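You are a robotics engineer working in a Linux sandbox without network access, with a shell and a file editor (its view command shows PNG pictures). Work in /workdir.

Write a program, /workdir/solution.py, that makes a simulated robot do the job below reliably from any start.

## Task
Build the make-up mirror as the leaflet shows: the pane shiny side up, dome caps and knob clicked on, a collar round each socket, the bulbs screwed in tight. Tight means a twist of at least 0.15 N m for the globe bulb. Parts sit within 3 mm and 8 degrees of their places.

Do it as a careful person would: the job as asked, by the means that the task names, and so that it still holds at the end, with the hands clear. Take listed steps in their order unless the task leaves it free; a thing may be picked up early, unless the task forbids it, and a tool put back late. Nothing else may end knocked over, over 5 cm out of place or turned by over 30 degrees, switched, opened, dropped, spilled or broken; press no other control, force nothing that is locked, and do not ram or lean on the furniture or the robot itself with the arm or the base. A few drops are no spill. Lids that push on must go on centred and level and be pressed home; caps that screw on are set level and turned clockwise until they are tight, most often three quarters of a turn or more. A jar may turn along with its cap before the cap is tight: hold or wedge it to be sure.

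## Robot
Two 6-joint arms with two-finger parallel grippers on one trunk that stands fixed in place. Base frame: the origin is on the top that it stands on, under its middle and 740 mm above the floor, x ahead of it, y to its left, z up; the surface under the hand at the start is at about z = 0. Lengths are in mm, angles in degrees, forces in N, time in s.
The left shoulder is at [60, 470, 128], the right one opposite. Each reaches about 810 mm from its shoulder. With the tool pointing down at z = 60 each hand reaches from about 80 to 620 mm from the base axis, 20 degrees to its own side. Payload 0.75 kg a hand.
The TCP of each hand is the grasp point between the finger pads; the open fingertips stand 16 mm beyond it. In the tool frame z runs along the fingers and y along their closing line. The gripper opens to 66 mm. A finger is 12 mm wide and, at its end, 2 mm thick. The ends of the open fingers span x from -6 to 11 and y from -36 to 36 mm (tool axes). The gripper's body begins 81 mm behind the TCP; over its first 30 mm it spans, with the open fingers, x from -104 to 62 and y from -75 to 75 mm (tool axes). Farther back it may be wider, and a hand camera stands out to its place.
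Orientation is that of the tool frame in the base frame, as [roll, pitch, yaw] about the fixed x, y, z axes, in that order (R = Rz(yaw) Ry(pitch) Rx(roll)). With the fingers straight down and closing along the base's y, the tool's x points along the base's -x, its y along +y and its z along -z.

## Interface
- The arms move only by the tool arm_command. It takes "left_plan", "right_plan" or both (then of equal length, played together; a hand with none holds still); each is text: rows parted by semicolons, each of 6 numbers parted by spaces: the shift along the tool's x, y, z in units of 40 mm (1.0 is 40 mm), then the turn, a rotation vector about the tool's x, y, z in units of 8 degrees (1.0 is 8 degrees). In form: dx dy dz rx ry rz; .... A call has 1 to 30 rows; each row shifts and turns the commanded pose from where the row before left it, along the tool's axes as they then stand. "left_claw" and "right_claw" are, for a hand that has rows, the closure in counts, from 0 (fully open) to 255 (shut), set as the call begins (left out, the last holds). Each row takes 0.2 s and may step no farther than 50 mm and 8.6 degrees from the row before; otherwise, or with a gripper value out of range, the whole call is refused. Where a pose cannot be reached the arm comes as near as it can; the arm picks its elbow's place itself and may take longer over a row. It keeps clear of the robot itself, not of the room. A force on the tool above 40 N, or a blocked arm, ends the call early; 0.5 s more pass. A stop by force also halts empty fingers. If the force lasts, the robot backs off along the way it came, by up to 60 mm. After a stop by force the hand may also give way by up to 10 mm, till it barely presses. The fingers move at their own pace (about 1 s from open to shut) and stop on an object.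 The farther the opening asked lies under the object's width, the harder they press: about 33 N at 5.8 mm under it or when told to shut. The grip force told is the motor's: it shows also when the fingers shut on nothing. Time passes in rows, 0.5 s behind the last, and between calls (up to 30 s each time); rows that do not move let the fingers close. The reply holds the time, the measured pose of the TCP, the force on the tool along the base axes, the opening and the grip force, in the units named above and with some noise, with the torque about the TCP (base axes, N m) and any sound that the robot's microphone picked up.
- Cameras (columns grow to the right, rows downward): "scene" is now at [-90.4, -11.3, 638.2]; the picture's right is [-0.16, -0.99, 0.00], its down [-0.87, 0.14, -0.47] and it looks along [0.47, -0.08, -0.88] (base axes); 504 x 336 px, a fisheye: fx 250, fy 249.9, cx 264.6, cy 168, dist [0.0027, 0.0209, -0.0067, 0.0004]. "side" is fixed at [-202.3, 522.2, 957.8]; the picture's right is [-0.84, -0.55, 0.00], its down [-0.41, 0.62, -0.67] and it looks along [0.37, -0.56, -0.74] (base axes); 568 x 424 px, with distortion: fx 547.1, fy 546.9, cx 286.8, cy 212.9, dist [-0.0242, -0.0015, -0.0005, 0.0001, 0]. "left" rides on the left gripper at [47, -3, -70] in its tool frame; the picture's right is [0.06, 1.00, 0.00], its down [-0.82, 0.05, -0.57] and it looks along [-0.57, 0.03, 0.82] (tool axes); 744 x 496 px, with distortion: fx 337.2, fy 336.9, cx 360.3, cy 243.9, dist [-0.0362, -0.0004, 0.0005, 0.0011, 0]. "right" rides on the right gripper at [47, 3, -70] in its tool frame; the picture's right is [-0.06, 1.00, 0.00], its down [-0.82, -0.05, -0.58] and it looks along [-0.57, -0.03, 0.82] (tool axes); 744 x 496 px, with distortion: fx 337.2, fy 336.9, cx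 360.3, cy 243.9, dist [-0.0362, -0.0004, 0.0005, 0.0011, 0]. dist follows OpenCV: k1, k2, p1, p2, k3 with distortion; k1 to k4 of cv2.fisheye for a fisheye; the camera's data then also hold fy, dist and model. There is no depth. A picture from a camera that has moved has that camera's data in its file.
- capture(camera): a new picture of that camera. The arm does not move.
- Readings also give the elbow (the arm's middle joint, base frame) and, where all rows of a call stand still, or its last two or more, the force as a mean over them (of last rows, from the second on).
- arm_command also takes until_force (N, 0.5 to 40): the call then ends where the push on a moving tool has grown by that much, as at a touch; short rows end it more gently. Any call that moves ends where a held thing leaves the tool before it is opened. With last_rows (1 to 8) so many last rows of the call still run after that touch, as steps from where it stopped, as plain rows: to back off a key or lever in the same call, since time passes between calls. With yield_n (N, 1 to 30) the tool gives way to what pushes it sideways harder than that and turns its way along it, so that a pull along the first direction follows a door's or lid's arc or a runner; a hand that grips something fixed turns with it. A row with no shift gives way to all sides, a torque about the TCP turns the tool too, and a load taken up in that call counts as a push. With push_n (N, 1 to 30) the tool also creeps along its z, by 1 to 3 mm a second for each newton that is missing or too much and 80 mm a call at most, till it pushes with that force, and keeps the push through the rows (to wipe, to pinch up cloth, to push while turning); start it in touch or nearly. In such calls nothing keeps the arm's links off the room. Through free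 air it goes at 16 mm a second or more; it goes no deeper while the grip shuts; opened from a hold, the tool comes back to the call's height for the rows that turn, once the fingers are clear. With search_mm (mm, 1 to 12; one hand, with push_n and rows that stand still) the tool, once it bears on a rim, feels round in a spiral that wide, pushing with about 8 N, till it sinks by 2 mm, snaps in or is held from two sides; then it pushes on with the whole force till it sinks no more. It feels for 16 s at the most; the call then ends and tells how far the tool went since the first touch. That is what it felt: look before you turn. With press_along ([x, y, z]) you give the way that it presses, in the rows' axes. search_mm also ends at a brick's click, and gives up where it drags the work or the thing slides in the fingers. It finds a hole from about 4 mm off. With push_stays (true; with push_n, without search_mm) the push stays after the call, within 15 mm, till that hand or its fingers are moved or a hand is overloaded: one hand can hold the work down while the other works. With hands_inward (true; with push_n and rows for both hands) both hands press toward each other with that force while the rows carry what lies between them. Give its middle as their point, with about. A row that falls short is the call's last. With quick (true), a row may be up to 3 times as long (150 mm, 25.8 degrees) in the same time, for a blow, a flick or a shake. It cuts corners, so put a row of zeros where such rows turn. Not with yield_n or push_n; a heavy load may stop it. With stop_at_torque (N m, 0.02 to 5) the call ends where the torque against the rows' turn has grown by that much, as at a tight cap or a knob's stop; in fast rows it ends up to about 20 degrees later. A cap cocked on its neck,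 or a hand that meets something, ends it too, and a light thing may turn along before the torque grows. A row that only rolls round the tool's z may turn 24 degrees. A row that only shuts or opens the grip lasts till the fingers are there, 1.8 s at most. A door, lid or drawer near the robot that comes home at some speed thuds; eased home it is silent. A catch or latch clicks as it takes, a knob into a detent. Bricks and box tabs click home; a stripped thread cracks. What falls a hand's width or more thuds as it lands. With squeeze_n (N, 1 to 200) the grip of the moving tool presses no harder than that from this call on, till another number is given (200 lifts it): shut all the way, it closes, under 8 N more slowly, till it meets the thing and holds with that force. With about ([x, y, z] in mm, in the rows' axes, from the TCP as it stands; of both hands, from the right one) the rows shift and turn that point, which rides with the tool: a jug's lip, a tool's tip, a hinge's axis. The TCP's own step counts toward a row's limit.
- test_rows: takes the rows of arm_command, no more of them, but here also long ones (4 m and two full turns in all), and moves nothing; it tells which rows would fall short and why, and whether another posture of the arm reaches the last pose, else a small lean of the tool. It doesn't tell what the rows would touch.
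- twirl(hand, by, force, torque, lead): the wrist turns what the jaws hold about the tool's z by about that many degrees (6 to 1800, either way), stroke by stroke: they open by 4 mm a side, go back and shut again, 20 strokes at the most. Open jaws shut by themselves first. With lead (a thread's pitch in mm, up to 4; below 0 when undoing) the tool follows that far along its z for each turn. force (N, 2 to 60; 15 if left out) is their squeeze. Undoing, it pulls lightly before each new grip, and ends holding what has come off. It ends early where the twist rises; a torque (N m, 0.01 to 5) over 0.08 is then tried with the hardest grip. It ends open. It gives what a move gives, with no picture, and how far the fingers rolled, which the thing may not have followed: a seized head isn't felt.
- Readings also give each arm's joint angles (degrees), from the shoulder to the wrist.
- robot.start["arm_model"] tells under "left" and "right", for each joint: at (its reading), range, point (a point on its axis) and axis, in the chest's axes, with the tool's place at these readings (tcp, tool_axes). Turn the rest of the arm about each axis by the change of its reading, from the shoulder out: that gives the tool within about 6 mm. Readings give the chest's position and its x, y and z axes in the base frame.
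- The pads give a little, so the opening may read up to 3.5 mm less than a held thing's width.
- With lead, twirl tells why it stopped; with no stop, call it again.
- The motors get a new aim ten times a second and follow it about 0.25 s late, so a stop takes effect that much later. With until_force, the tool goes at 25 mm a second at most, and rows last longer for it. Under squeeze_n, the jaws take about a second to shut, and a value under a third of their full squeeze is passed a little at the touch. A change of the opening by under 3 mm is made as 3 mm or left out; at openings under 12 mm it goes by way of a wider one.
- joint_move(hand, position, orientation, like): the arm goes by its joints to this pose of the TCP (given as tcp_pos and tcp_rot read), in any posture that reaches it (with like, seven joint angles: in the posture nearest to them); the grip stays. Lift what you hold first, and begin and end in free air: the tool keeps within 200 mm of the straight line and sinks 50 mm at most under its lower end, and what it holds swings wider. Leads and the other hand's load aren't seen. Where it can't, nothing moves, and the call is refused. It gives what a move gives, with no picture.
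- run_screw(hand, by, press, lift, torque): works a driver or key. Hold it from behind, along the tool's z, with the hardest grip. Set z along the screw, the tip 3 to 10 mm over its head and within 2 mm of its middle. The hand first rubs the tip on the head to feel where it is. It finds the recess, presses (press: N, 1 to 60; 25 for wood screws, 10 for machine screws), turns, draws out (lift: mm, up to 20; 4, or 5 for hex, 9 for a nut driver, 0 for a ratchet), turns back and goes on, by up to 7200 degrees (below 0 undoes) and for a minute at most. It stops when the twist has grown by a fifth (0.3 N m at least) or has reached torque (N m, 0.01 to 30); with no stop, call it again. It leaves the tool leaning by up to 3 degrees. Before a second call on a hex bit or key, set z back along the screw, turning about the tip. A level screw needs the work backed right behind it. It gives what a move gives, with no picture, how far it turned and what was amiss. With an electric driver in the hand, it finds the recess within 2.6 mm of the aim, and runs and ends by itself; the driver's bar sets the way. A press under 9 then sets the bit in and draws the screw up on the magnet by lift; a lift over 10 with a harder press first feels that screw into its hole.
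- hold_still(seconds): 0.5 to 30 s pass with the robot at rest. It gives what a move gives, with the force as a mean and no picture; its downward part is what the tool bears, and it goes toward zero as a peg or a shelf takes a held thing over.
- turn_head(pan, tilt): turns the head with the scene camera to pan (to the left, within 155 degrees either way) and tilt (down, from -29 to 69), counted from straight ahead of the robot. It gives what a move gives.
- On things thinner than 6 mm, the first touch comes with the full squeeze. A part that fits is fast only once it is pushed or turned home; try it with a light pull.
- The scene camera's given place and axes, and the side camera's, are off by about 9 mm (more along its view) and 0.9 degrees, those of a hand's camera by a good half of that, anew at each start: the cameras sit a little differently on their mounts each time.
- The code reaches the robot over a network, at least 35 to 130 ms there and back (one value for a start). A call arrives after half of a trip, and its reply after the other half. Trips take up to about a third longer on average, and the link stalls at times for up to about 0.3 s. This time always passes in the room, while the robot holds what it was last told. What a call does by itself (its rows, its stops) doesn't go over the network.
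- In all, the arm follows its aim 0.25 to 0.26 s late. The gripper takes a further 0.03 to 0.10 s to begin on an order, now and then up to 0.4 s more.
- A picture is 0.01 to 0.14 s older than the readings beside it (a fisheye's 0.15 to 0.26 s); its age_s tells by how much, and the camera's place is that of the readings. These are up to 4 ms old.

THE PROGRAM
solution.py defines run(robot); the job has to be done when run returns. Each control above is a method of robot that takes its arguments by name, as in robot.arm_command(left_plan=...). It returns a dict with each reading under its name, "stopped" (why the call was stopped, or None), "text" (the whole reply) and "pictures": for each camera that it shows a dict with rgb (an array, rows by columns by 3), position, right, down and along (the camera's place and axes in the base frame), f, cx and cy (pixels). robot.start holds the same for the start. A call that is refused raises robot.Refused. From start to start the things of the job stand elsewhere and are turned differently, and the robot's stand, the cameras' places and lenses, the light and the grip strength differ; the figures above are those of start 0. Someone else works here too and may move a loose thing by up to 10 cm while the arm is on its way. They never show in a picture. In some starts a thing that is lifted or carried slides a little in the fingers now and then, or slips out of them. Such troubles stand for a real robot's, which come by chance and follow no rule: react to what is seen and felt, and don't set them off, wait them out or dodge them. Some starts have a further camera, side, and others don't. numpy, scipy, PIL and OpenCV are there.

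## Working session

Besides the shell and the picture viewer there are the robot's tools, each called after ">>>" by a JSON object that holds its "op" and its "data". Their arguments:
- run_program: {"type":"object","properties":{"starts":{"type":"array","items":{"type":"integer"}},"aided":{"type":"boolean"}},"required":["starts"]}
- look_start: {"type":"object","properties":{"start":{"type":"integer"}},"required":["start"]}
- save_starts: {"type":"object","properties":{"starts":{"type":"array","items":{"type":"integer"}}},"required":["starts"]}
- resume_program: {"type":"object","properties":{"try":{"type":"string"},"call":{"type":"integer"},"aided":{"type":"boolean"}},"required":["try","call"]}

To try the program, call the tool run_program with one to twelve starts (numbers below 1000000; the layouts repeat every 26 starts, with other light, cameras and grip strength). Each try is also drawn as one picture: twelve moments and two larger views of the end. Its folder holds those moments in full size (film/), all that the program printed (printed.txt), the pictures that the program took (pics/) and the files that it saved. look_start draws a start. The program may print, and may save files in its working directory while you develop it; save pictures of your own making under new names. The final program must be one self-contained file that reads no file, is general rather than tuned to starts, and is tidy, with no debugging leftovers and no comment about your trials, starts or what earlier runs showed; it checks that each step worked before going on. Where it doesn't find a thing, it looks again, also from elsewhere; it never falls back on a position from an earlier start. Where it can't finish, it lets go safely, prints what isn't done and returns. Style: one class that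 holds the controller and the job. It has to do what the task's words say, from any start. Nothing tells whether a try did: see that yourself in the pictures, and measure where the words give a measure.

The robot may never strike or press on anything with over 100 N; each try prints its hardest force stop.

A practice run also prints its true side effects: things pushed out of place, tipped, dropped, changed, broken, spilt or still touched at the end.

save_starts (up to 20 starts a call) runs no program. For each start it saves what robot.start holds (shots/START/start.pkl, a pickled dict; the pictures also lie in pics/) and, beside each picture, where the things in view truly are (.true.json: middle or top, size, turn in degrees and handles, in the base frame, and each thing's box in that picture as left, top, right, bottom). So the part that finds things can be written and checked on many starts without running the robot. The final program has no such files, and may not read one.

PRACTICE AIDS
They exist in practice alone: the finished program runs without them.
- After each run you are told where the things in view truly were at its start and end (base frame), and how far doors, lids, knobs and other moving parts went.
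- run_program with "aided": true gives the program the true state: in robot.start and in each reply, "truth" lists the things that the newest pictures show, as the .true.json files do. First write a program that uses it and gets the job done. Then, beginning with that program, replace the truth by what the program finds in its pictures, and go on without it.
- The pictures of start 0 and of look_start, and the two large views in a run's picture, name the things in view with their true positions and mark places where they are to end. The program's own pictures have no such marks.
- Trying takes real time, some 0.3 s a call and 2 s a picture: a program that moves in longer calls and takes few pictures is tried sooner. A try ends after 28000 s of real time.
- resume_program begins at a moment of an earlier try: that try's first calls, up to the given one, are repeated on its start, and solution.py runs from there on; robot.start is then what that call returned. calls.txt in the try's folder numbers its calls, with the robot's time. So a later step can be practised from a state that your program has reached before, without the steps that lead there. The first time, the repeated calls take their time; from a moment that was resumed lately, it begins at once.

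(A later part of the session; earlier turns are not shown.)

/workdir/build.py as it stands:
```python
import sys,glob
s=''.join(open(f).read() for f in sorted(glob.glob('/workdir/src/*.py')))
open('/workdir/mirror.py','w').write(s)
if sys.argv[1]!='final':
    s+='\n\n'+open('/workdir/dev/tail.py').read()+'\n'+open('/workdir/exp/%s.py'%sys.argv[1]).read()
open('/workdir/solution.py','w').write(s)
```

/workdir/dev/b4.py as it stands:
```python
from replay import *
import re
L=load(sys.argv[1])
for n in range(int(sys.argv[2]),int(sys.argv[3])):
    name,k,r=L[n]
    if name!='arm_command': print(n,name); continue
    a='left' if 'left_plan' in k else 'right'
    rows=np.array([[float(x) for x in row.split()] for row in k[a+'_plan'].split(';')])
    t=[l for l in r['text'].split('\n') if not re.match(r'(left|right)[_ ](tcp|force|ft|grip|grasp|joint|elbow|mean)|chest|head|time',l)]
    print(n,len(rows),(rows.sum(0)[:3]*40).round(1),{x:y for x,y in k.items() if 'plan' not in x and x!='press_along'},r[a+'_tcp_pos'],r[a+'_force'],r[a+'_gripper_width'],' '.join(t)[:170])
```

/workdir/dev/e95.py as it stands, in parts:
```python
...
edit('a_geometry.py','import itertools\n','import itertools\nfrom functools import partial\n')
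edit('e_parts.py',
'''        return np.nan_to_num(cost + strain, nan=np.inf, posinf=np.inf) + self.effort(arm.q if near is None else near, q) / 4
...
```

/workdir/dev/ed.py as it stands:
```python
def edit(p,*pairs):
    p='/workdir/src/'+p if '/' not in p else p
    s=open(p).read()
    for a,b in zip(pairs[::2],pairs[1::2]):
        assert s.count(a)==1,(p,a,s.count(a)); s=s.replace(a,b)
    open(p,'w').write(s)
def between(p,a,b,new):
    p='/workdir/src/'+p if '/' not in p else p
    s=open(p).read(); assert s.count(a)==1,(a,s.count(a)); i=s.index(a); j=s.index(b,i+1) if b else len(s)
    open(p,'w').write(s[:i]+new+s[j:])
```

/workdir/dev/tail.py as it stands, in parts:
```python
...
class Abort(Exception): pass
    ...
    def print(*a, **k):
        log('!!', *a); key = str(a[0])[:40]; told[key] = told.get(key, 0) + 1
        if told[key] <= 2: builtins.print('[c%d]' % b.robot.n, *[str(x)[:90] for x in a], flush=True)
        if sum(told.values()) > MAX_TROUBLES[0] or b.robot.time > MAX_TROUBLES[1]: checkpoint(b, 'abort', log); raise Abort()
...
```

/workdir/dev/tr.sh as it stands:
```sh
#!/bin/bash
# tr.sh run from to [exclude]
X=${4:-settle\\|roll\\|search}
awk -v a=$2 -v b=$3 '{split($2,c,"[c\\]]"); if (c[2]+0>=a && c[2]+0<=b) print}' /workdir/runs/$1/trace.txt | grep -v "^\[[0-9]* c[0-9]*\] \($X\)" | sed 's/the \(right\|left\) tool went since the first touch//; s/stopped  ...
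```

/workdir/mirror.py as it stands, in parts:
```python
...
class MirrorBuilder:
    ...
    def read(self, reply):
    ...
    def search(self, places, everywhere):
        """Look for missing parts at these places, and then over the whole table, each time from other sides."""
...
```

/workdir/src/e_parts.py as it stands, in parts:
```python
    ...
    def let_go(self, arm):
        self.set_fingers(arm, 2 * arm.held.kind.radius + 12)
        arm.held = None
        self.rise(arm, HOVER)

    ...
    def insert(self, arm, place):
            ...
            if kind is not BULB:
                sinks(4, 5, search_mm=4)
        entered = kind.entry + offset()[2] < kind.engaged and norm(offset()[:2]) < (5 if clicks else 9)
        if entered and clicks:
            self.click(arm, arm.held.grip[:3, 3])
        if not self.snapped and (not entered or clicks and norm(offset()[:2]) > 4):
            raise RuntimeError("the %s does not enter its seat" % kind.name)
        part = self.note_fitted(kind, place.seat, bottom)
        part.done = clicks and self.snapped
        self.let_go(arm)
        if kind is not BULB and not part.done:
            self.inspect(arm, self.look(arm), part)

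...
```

```bash
cd /workdir/dev; python b4.py 033_start120 157 207; python b4.py 033_start120 108 116;  grep -n -B6 -A8 "click False" ../runs/031_start98/trace.txt ../runs/032_start101/trace.txt | cut -d: -f2- | cut -c1-150 | sed 's/^.*trace.txt-//' ; grep -n "def joint_give" -A22 ../src/a_geometry.py; grep -n "def joint_lag" -A18 ../src/a_geometry.py
```

```text
157 21 [-150.1 -331.7  -33.2] {} [459.4, 237.4, 102.6] [-8.6, 5.0, -0.1] 16.6 
158 capture
159 4 [ 3.1  3.  13.5] {} [465.8, 230.4, 95.1] [0.8, -0.7, 5.4] 16.6 
160 6 [ 1.9 -2.2  1.4] {} [466.2, 229.8, 86.0] [-7.5, 3.8, -4.8] 16.6 
161 5 [ 0.3 -0.7 -1. ] {} [469.6, 229.6, 89.6] [5.6, -3.0, 1.6] 16.6 
162 6 [-2.3  0.9  0.8] {} [466.6, 232.4, 85.6] [2.9, -2.5, 0.1] 16.6 
163 5 [ 1.5  0.8 -0.9] {} [468.3, 231.1, 88.7] [5.2, -2.2, 1.9] 16.6 
164 5 [-0.7  1.   0.6] {} [466.0, 229.1, 87.6] [-0.1, 0.0, -2.1] 16.6 
165 5 [-0.3 -1.2  0. ] {} [466.6, 230.3, 87.8] [5.5, -3.8, 1.0] 16.6 
166 5 [-5.5  0.1  9.9] {} [466.3, 231.1, 83.2] [-0.8, 0.2, 4.3] 16.6 
167 8 [0. 0. 0.] {'push_n': 3} [466.7, 230.7, 80.8] [-2.1, 1.5, 6.1] 16.6 
168 12 [0. 0. 0.] {'push_n': 4} [466.4, 230.8, 80.4] [-1.5, 1.3, 8.3] 16.6 
169 3 [-6.7  1.   5.3] {} [465.6, 231.3, 74.9] [1.0, -2.1, 3.7] 16.6 
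170 3 [-4.   0.6  3.2] {} [465.4, 231.3, 73.9] [8.4, -5.3, 8.2] 16.6 
171 3 [10.4 -1.5 -8.8] {} [465.5, 231.2, 74.1] [5.6, -3.7, 2.8] 16.6 
172 1 [0. 0. 0.] {'left_claw': 139} [465.4, 231.3, 74.0] [4.1, -1.8, 0.7] 29.8 heard: snap
173 5 [ 22.2  -3.4 -54.8] {} [466.1, 231.4, 123.0] [1.7, -1.3, -7.8] 29.8 
174 capture
175 6 [-7.9  2.1 22.2] {'left_claw': 255} [465.6, 233.7, 111.8] [-11.0, 7.9, -2.6] 0.0 
176 6 [-0.1  1.1 17.9] {} [464.4, 230.6, 90.7] [-7.4, 5.3, -2.9] 0.0 
177 5 [-0.3 -1.4  0.4] {} [465.4, 230.5, 88.8] [1.2, -0.3, 0.0] 0.0 
178 5 [-0.8 -0.9 -1. ] {} [466.4, 232.0, 88.8] [8.9, -3.4, 0.5] 0.0 
179 5 [-0.4  0.3 -1. ] {} [466.1, 231.9, 90.3] [5.9, -3.7, 1.6] 0.0 
180 4 [0. 0. 0.] {'push_n': 3} [466.7, 231.7, 86.7] [5.8, -3.4, 3.3] 0.0 
181 3 [-2.6  0.9  6.1] {} [466.5, 231.4, 86.2] [0.0, -0.7, 6.4] 0.0 
182 3 [-1.5  0.5  3.6] {} [466.5, 231.4, 86.2] [-4.7, 3.4, 6.0] 0.0 
183 3 [-1.5  0.5  3.6] {} [466.7, 231.3, 86.0] [1.7, -0.8, 14.2] 0.0 
184 3 [-1.5  0.5  3.6] {} [466.7, 231.3, 85.9] [1.4, -0.9, 16.1] 0.0 
185 3 [-1.5  0.5  3.6] {} [466.7, 231.3, 85.9] [0.3, 0.6, 17.1] 0.0 
186 3 [-1.5  0.5  3.6] {} [466.6, 231.3, 85.8] [-4.3, 2.0, 19.7] 0.0 
187 7 [  9.9  -3.4 -24.3] {} [466.6, 231.3, 86.2] [7.3, -4.7, 5.4] 0.0 
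188 5 [  2.6  -0.7 -37.4] {} [466.7, 231.5, 111.2] [1.3, -2.0, -6.9] 0.0 
189 11 [ 31.9  11.2 -45. ] {'left_claw': 0} [464.0, 192.2, 165.8] [-8.7, 7.7, -3.3] 65.9 
190 capture
191 6 [-36.5   5.7  55. ] {'left_claw': 255} [470.1, 236.3, 108.8] [14.8, -8.2, 0.8] 0.0 
192 6 [ 2.3 -1.9 23.4] {} [471.7, 233.6, 91.8] [-9.0, 6.3, -2.2] 0.0 
193 5 [-0.6  0.3  1.7] {} [472.1, 233.8, 88.6] [-2.9, 1.3, -1.8] 0.0 
194 5 [-0.4  0.4 -0.5] {} [471.3, 234.4, 87.4] [-1.1, 0.6, -3.0] 0.0 
195 5 [-0.  -0.1 -1.3] {} [471.6, 234.2, 89.1] [6.4, -3.9, 0.6] 0.0 
196 4 [0. 0. 0.] {'push_n': 3} [473.0, 233.5, 89.1] [-0.6, 0.4, 3.9] 0.0 
197 3 [-1.6  2.1  6.1] {} [472.7, 233.7, 86.1] [6.6, -3.4, 10.1] 0.0 
198 3 [-0.9  1.2  3.7] {} [472.7, 233.7, 86.1] [-6.8, 3.6, 9.2] 0.0 
199 3 [-0.9  1.2  3.6] {} [472.7, 233.7, 86.0] [-4.4, 1.7, 11.7] 0.0 
200 3 [-0.9  1.2  3.6] {} [472.7, 233.7, 86.0] [1.8, -1.5, 16.5] 0.0 
201 3 [-0.9  1.2  3.6] {} [472.6, 233.7, 85.9] [4.6, -3.1, 19.7] 0.0 
202 3 [-0.9  1.2  3.6] {} [472.6, 233.7, 85.9] [-0.6, 0.0, 21.6] 0.0 
203 7 [  5.9  -8.1 -24.4] {} [472.6, 233.7, 86.2] [-0.2, 0.3, 2.2] 0.0 
204 5 [  1.1  -2.4 -37.5] {} [472.0, 234.1, 110.7] [1.7, -0.5, -7.4] 0.0 
205 8 [ 37.6   4.5 -45.7] {'left_claw': 0} [453.6, 192.8, 166.2] [-10.9, 10.4, -4.9] 65.9 
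206 capture
108 5 [-0.2 -0.7 -0.1] {} [333.7, 230.9, 82.1] [6.6, -5.8, 0.4] 16.6 
109 5 [-0.3 -0.7 -0.1] {} [331.9, 229.0, 82.4] [0.5, -1.6, -1.1] 16.6 
110 5 [-0.3  1.2  0.1] {} [333.5, 230.1, 82.1] [6.9, -7.0, 0.2] 16.6 
111 5 [ 1.1 -0.7  9.1] {} [332.8, 230.7, 79.3] [-0.6, -0.6, 4.6] 16.6 
112 8 [0. 0. 0.] {'push_n': 3} [333.2, 230.3, 73.0] [0.5, -1.2, 6.4] 16.6 
113 3 [ 0.9 -0.1  3.9] {} [333.4, 230.2, 72.0] [4.8, -4.6, 12.3] 16.6 heard: snap
114 2 [-0.9  0.1 -3.9] {} [333.4, 230.1, 72.0] [-1.2, -0.8, 4.9] 16.6 
115 1 [0. 0. 0.] {'left_claw': 139} [333.5, 230.7, 71.0] [-1.2, -0.2, 2.7] 29.8 
101-[331 c201] pick True w 22.6
102-[337 c203] track n 43 share 1.00 z 67.0 lean 0.2
103-[337 c203] measure_grip [-0.59  0.14 21.02] [ 0.52  0.   -0.85]
104-[337 c203] measure_frame [332.69 140.62   0.02] -90.42
105-[341 c205] settle [ 0.5  -0.02  0.57]
106-[344 c207] press 3  [-0.33  0.07 37.99] F [ 0.13 -0.41  5.31] w 22.6 
107:[353 c214] click False [-0.54  0.15 35.09]
108-[356 c217] measure_frame [332.6  141.13  -0.22] -90.46
109-[360 c219] settle [-0.32 -0.29  0.15]
110-[362 c220] press 3  [227.01 141.71  71.08] F [ 0.54 -1.05  2.41] w 0.0 
111-[368 c225] click True [226.32 143.34  69.28]
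112-[369 c226] inspect knob 0 done True
113-[369 c226] insert DONE seat 0
114-[369 c226] checkpoint step4
115-[369 c226] plan collar right at [ 411. -342.   -0.] lean 0 tilt 0 cost 1.5 
--
98-[404 c227] press 3  [ 0.05  0.21 63.57] F [ 0.19 -0.71  7.42] w 16.5 
99-[415 c234] settle [ 0.22 -0.26  0.77]
100-[419 c236] press 3  [-0.48 -0.36 63.48] F [-1.31  0.78  7.59] w 16.5 
101-[431 c243] settle [ 0.53 -0.1   0.86]
102-[434 c245] press 3  [ 1.74 -2.17 64.75] F [-1.24  1.3   7.27] w 16.5 
 4} [-0.04 -0.49 56.08] F [ 1.02 -1.48  7.34] w 16.5 the left tool went since the first touch: [-1.8, 1.7, -8.8] stopped in row 5 (left hand): it sank
104:[451 c253] click False [-1.09  0.34 54.7 ]
105-[453 c256] measure_frame [361.23  61.22   0.19] -94.45
106-[461 c260] settle [ 0.34  0.1  -0.61]
107-[462 c261] press 3  [443.67 -11.73  85.5 ] F [  8.64 -12.4    5.77] w 0.0 
108-[464 c263] click True [442.99 -10.52  84.79]
109-[466 c264] inspect dome cap 3 done True
110-[466 c264] insert DONE seat 3
111-[466 c264] checkpoint step3
112-[466 c264] plan knob left at [433. 475.  -1.] lean 0 tilt 0 cost 1.7 
331:def joint_give(q, point):
332-    """How far each soft joint gives for a newton that pushes up at a point of the tool."""
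333-    levers = (carry(forward(q + np.eye(6))[0], point) - carry(forward(q)[0], point))[:, 2] / np.radians(1000)
334-    return np.degrees(levers / JOINT_STIFFNESS)
335-
336-
337-def rows_between(poses):
338-    """The steps from pose to pose in the units of arm_command, each cut up to fit a row."""
339-    rows = []
340-    for start, end in zip(poses, poses[1:]):
341-        step = untwist(inv(start) @ end)
342-        count = int(max(norm(step[:3]) / 49, norm(step[3:]) / 8.4)) + 1
343-        stops = np.array([twist(step * i / count) for i in range(count + 1)])
344-        rows += list(untwist(inv(stops[:-1]) @ stops[1:]) / (40, 40, 40, 8, 8, 8))
345-    return rows
346-
347-
348-# What the robot's own controller keeps the grippers out of, by its readings.
349-KEEP_OUT = [post((60, 470), 113, 165), post((60, -470), 113, 165), post((0, 0), 55, 700, lean=-0.03)]
350-
351-
352-def gripper_balls(width):
353-    finger = FINGER_BALLS + (0, width / 2, 0, 0)
317:def joint_lag(q, sense):
318-    """How far the command has to lead the soft joints, by their load and the sense in which each last moved."""
319-    tool, elbow, wrist = forward(q)
320-    hand = carry(tool, (-15, 0, -110))
321-    outward = spin(2, q[0])[:, 0] / 1000
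322-    on_shoulder = (hand / 2 + (wrist + elbow) / 4) @ outward
323-    on_elbow = (0.7 * hand + 0.15 * wrist - 0.85 * elbow) @ outward
324-    forearm = unit(wrist - elbow)
325-    axes = np.array([forearm, unit(np.cross(forearm, tool[:3, 2]))])
326-    on_wrist = np.cross(hand - wrist, axes)[:, 2] / 1000
327-    sag = np.r_[0, 2.7 * on_shoulder, 1.85 * on_elbow, 2.3 * on_wrist, 0]
328-    return sense * (0.08, 0.15 + 1.35 * on_shoulder, 0.35, 0.12, 0.13, 0.15) - sag
329-
330-
331-def joint_give(q, point):
332-    """How far each soft joint gives for a newton that pushes up at a point of the tool."""
333-    levers = (carry(forward(q + np.eye(6))[0], point) - carry(forward(q)[0], point))[:, 2] / np.radians(1000)
334-    return np.degrees(levers / JOINT_STIFFNESS)
335-
```

```bash
cd /workdir/dev; python - <<'E'
from ed import *
edit('e_parts.py','''        part.done = clicks and self.snapped
        self.let_go(arm)
''','''        self.let_go(arm)
        part.done = clicks and self.snapped
''')
E
for s in 70 148 174; do echo == $s; grep -n "plan bulb\|pick \|!!\|drag_out" ../runs/033_start$s/trace.txt | awk '/plan bulb/{p=1} p' | cut -c1-130 | head -30; done; W=170 ./tr.sh 033_start116 110 150 "zzz"
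```

```text
== 70
193:[616 c361] plan bulb right at [ 210. -320.   23.] lean 67 tilt 32 cost 2.1 
196:[629 c367] pick True w 43.2
222:[727 c419] plan bulb right at [ 411. -237.   65.] lean 0 tilt 32 cost 1.9 
225:[737 c425] pick True w 43.2
253:[843 c486] plan bulb right at [ 501. -352.   20.] lean 70 tilt 24 cost 2.8 
256:[857 c492] pick True w 43.2
284:[976 c553] plan bulb right at [ 300. -525.   21.] lean 69 tilt 32 cost 2.8 
287:[990 c560] pick True w 43.2
312:[1081 c602] plan bulb right at [ 606. -365.   21.] lean 74 tilt 0 cost 8.0 relay [ 530.  -520.    22.5]
315:[1095 c608] pick True w 43.2
320:[1105 c616] plan bulb right at [ 537. -532.   22.] lean 70 tilt 32 cost 2.4 
323:[1115 c622] pick True w 43.2
348:[1221 c675] plan bulb right at [   4. -102.   23.] lean 71 tilt 45 cost 16.0 relay [ 530.  -520.    22.5]
351:[1237 c682] pick True w 43.8
356:[1250 c690] plan bulb right at [ 525. -527.   22.] lean 70 tilt 24 cost 4.5 
359:[1261 c696] pick True w 43.2
385:[1370 c749] !! The mirror is built.
== 148
203:[606 c338] plan bulb right at [ 397. -229.   65.] lean 0 tilt 32 cost 2.2 
206:[618 c344] pick True w 43.4
234:[723 c402] plan bulb right at [ 199. -315.   22.] lean 72 tilt 32 cost 2.6 
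237:[738 c409] pick True w 43.1
262:[829 c454] plan bulb right at [ 291. -519.   21.] lean 80 tilt 40 cost 3.4 
265:[844 c461] pick True w 43.4
290:[948 c507] plan bulb right at [ 489. -343.   20.] lean 70 tilt 24 cost 3.4 
293:[960 c513] pick True w 43.4
321:[1064 c571] plan bulb right at [ 595. -353.   22.] lean 69 tilt 8 cost 8.1 relay [ 510.  -560.    22.5]
324:[1079 c577] pick True w 43.4
329:[1090 c585] plan bulb right at [ 510. -572.   21.] lean 71 tilt 32 cost 2.7 
332:[1100 c591] pick True w 43.4
360:[1222 c653] plan bulb right at [-12. -99.  23.] lean 71 tilt 45 cost 15.9 relay [ 430.  -600.    22.5]
363:[1241 c661] pick True w 44.2
368:[1255 c669] plan bulb right at [ 425. -605.   22.] lean 70 tilt 24 cost 4.7 
371:[1265 c675] pick True w 43.4
397:[1381 c733] !! The mirror is built.
== 174
255:[823 c480] plan bulb right at [ 439. -251.   66.] lean 3 tilt 40 cost 1.8 
258:[837 c487] pick True w 43.2
284:[938 c534] plan bulb right at [ 244. -343.   22.] lean 74 tilt 32 cost 2.2 
287:[950 c540] pick True w 43.2
313:[1039 c585] plan bulb right at [ 342. -544.   22.] lean 79 tilt 40 cost 3.3 
316:[1052 c591] pick True w 43.2
341:[1139 c631] plan bulb right at [ 536. -363.   21.] lean 73 tilt 24 cost 4.2 
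344:[1152 c638] pick True w 43.2
370:[1257 c687] plan bulb right at [ 641. -370.   24.] lean 70 tilt 8 cost 7.9 relay [ 570.  -540.    22.5]
373:[1273 c694] pick True w 43.2
378:[1284 c703] plan bulb right at [ 572. -539.   25.] lean 69 tilt 32 cost 2.4 
381:[1294 c709] pick True w 43.2
406:[1392 c755] plan bulb right at [  30. -134.   25.] lean 63 tilt 61 cost 14.7 relay [ 550.  -600.    22.5]
407:[1402 c758] !! the bulb is no longer where it was
410:[1407 c761] plan bulb right at [  30. -133.   24.] lean 70 tilt 48 cost 15.5 relay [ 490.  -600.    22.5]
413:[1420 c767] pick True w 43.9
418:[1433 c775] plan bulb right at [ 490. -603.   25.] lean 71 tilt 24 cost 4.8 
421:[1443 c781] pick True w 43.2
447:[1546 c834] !! The mirror is built.
[c111] track n 32 share 0.84 z 89.1 lean 62.8
[c111] measure_grip [-0.73 0.09 15.67] [ 0.89 -0. -0.47]
[c111] measure_frame [340.48 118.77 0.44] -90.73
[c111] insert DONE seat 1
[c113] track n 32 share 0.84 z 77.3 lean 0.9
[c113] measure_grip [-1.42 0.01 16.73] [ 0.89 0. -0.45]
[c113] measure_frame [340.55 118.95 0.26] -90.84
[c121] !! the left arm stays 2 mm off its goal
[c124] track n 33 share 0.87 z 80.2 lean 2.4
[c124] measure_grip [-1.26 0.1 16.46] [ 0.91 0. -0.42]
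[c124] measure_frame [340.53 119.14 0.17] -90.73
[c133] !! the left arm stays 2 mm off its goal
[c136] track n 34 share 0.89 z 48.8 lean 90.9
[c136] measure_grip [-1.22 0.07 16.48] [ 0.91 0. -0.4 ]
[c138] settle [0.14 0.76 0.39]
[c139] press 1.5 [ 42.69 415.63 15.73] F [1.53 0.17 1.55] w 16.8 
[c142] plan dome cap left at [331. 437. -0.] lean 0 tilt 0 cost 0.9 
[c144] !! the dome cap is no longer where it was
[c147] glance 330 
[c149] glance 330 
[c149] search bulb(468,-125,66|3) bulb(468,-200,66|1) bulb(394,-126,66) bulb(248,-389,23|75) bulb(98,-294,23|73) bulb(591,-215,22|75) coll(130,4,-0) coll(312,-139,-1) col
[c149] plan dome cap left at [344. 493. -0.] lean 0 tilt 0 cost 1.3 
```

```bash
cd /workdir/dev; W=150 ./tr.sh 033_start115 440 500 "settle"| head -50; cat > d46.py <<'E'
import glob,re,numpy as np
free=[];tight=[];hs=[];margin=[]
for f in sorted(glob.glob('/workdir/runs/03[1-9]*/trace.txt')):
    L=open(f).read().split('\n'); fr=[]
    for i,l in enumerate(L):
        m=re.search(r'\] roll (-?\d+) None tz (-?[\d.]+)',l)
        if m and int(m.group(1))>0: fr.append(float(m.group(2)))
        m=re.search(r'tighten True \S+ \[(.*)\]',l)
        if m:
            t=eval(m.group(1)); tight.append(t[2]); margin.append(t[2]-(np.min(fr) if fr else 0)); free+=fr; fr=[]
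        if 'screw_in DONE' in l: hs.append(float(L[i-1].split(' h ')[-1]))
print(len(tight),np.percentile(tight,[0,1,10,50,90,100]),np.percentile(free,[0,1,10,50,90,100]),np.percentile(margin,[0,1,10,50,100]),np.percentile(hs,[0,1,50,99,100]))
E
python d46.py
```

```text
[c443] pick True w 43.2
[c445] track n 65 share 0.68 z 127.2 lean 1.1
[c445] measure_grip [4.25 0.24 8.27] [-0.51 0.01 -0.86]
[c445] measure_frame [303.41 20.86 0.04] -7.62
[c450] press 3 [ 0.47 1.24 99.29] F [1.54 1.12 6.83] w 43.2 
[c452] insert DONE seat 4
[c452] screwing_stance right seat 4 cost 13.3 -160..10
[c454] measure_frame [304.02 20.79 0.17] -7.48
[c454] measure_globe [ -0.01 -0.01 100.47] h 100.4
[c456] measure_frame [304.07 20.79 0.68] -7.47
[c456] measure_globe [ -0.11 0.17 100.73] h 100.1
[c461] roll 9 None tz 0.06
[c463] roll -160 None tz -0.03
[c466] roll 9 None tz 0.06
[c468] roll -160 None tz -0.07
[c471] roll 9 None tz 0.08
[c473] roll -159 None tz 0.02
[c476] roll 9 None tz 0.07
[c478] roll -160 None tz -0.04
[c481] roll 9 None tz 0.08
[c483] roll -159 None tz 0.06
[c486] roll 9 None tz 0.04
[c488] roll -160 None tz 0.00
[c491] roll -101 6 (right hand): the torque grew by tz -0.28
[c498] tighten True -94.0 [0.17, -0.15, 0.33]
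215 [0.27   0.2914 0.3    0.32   0.36   0.47  ] [-0.06 -0.04  0.    0.04  0.09  0.27] [0.23 0.24 0.27 0.31 0.45] [90.6   90.728 91.6   92.1   92.2  ]
```

```bash
cd /workdir; python build.py full
```

```text
(no output)
```

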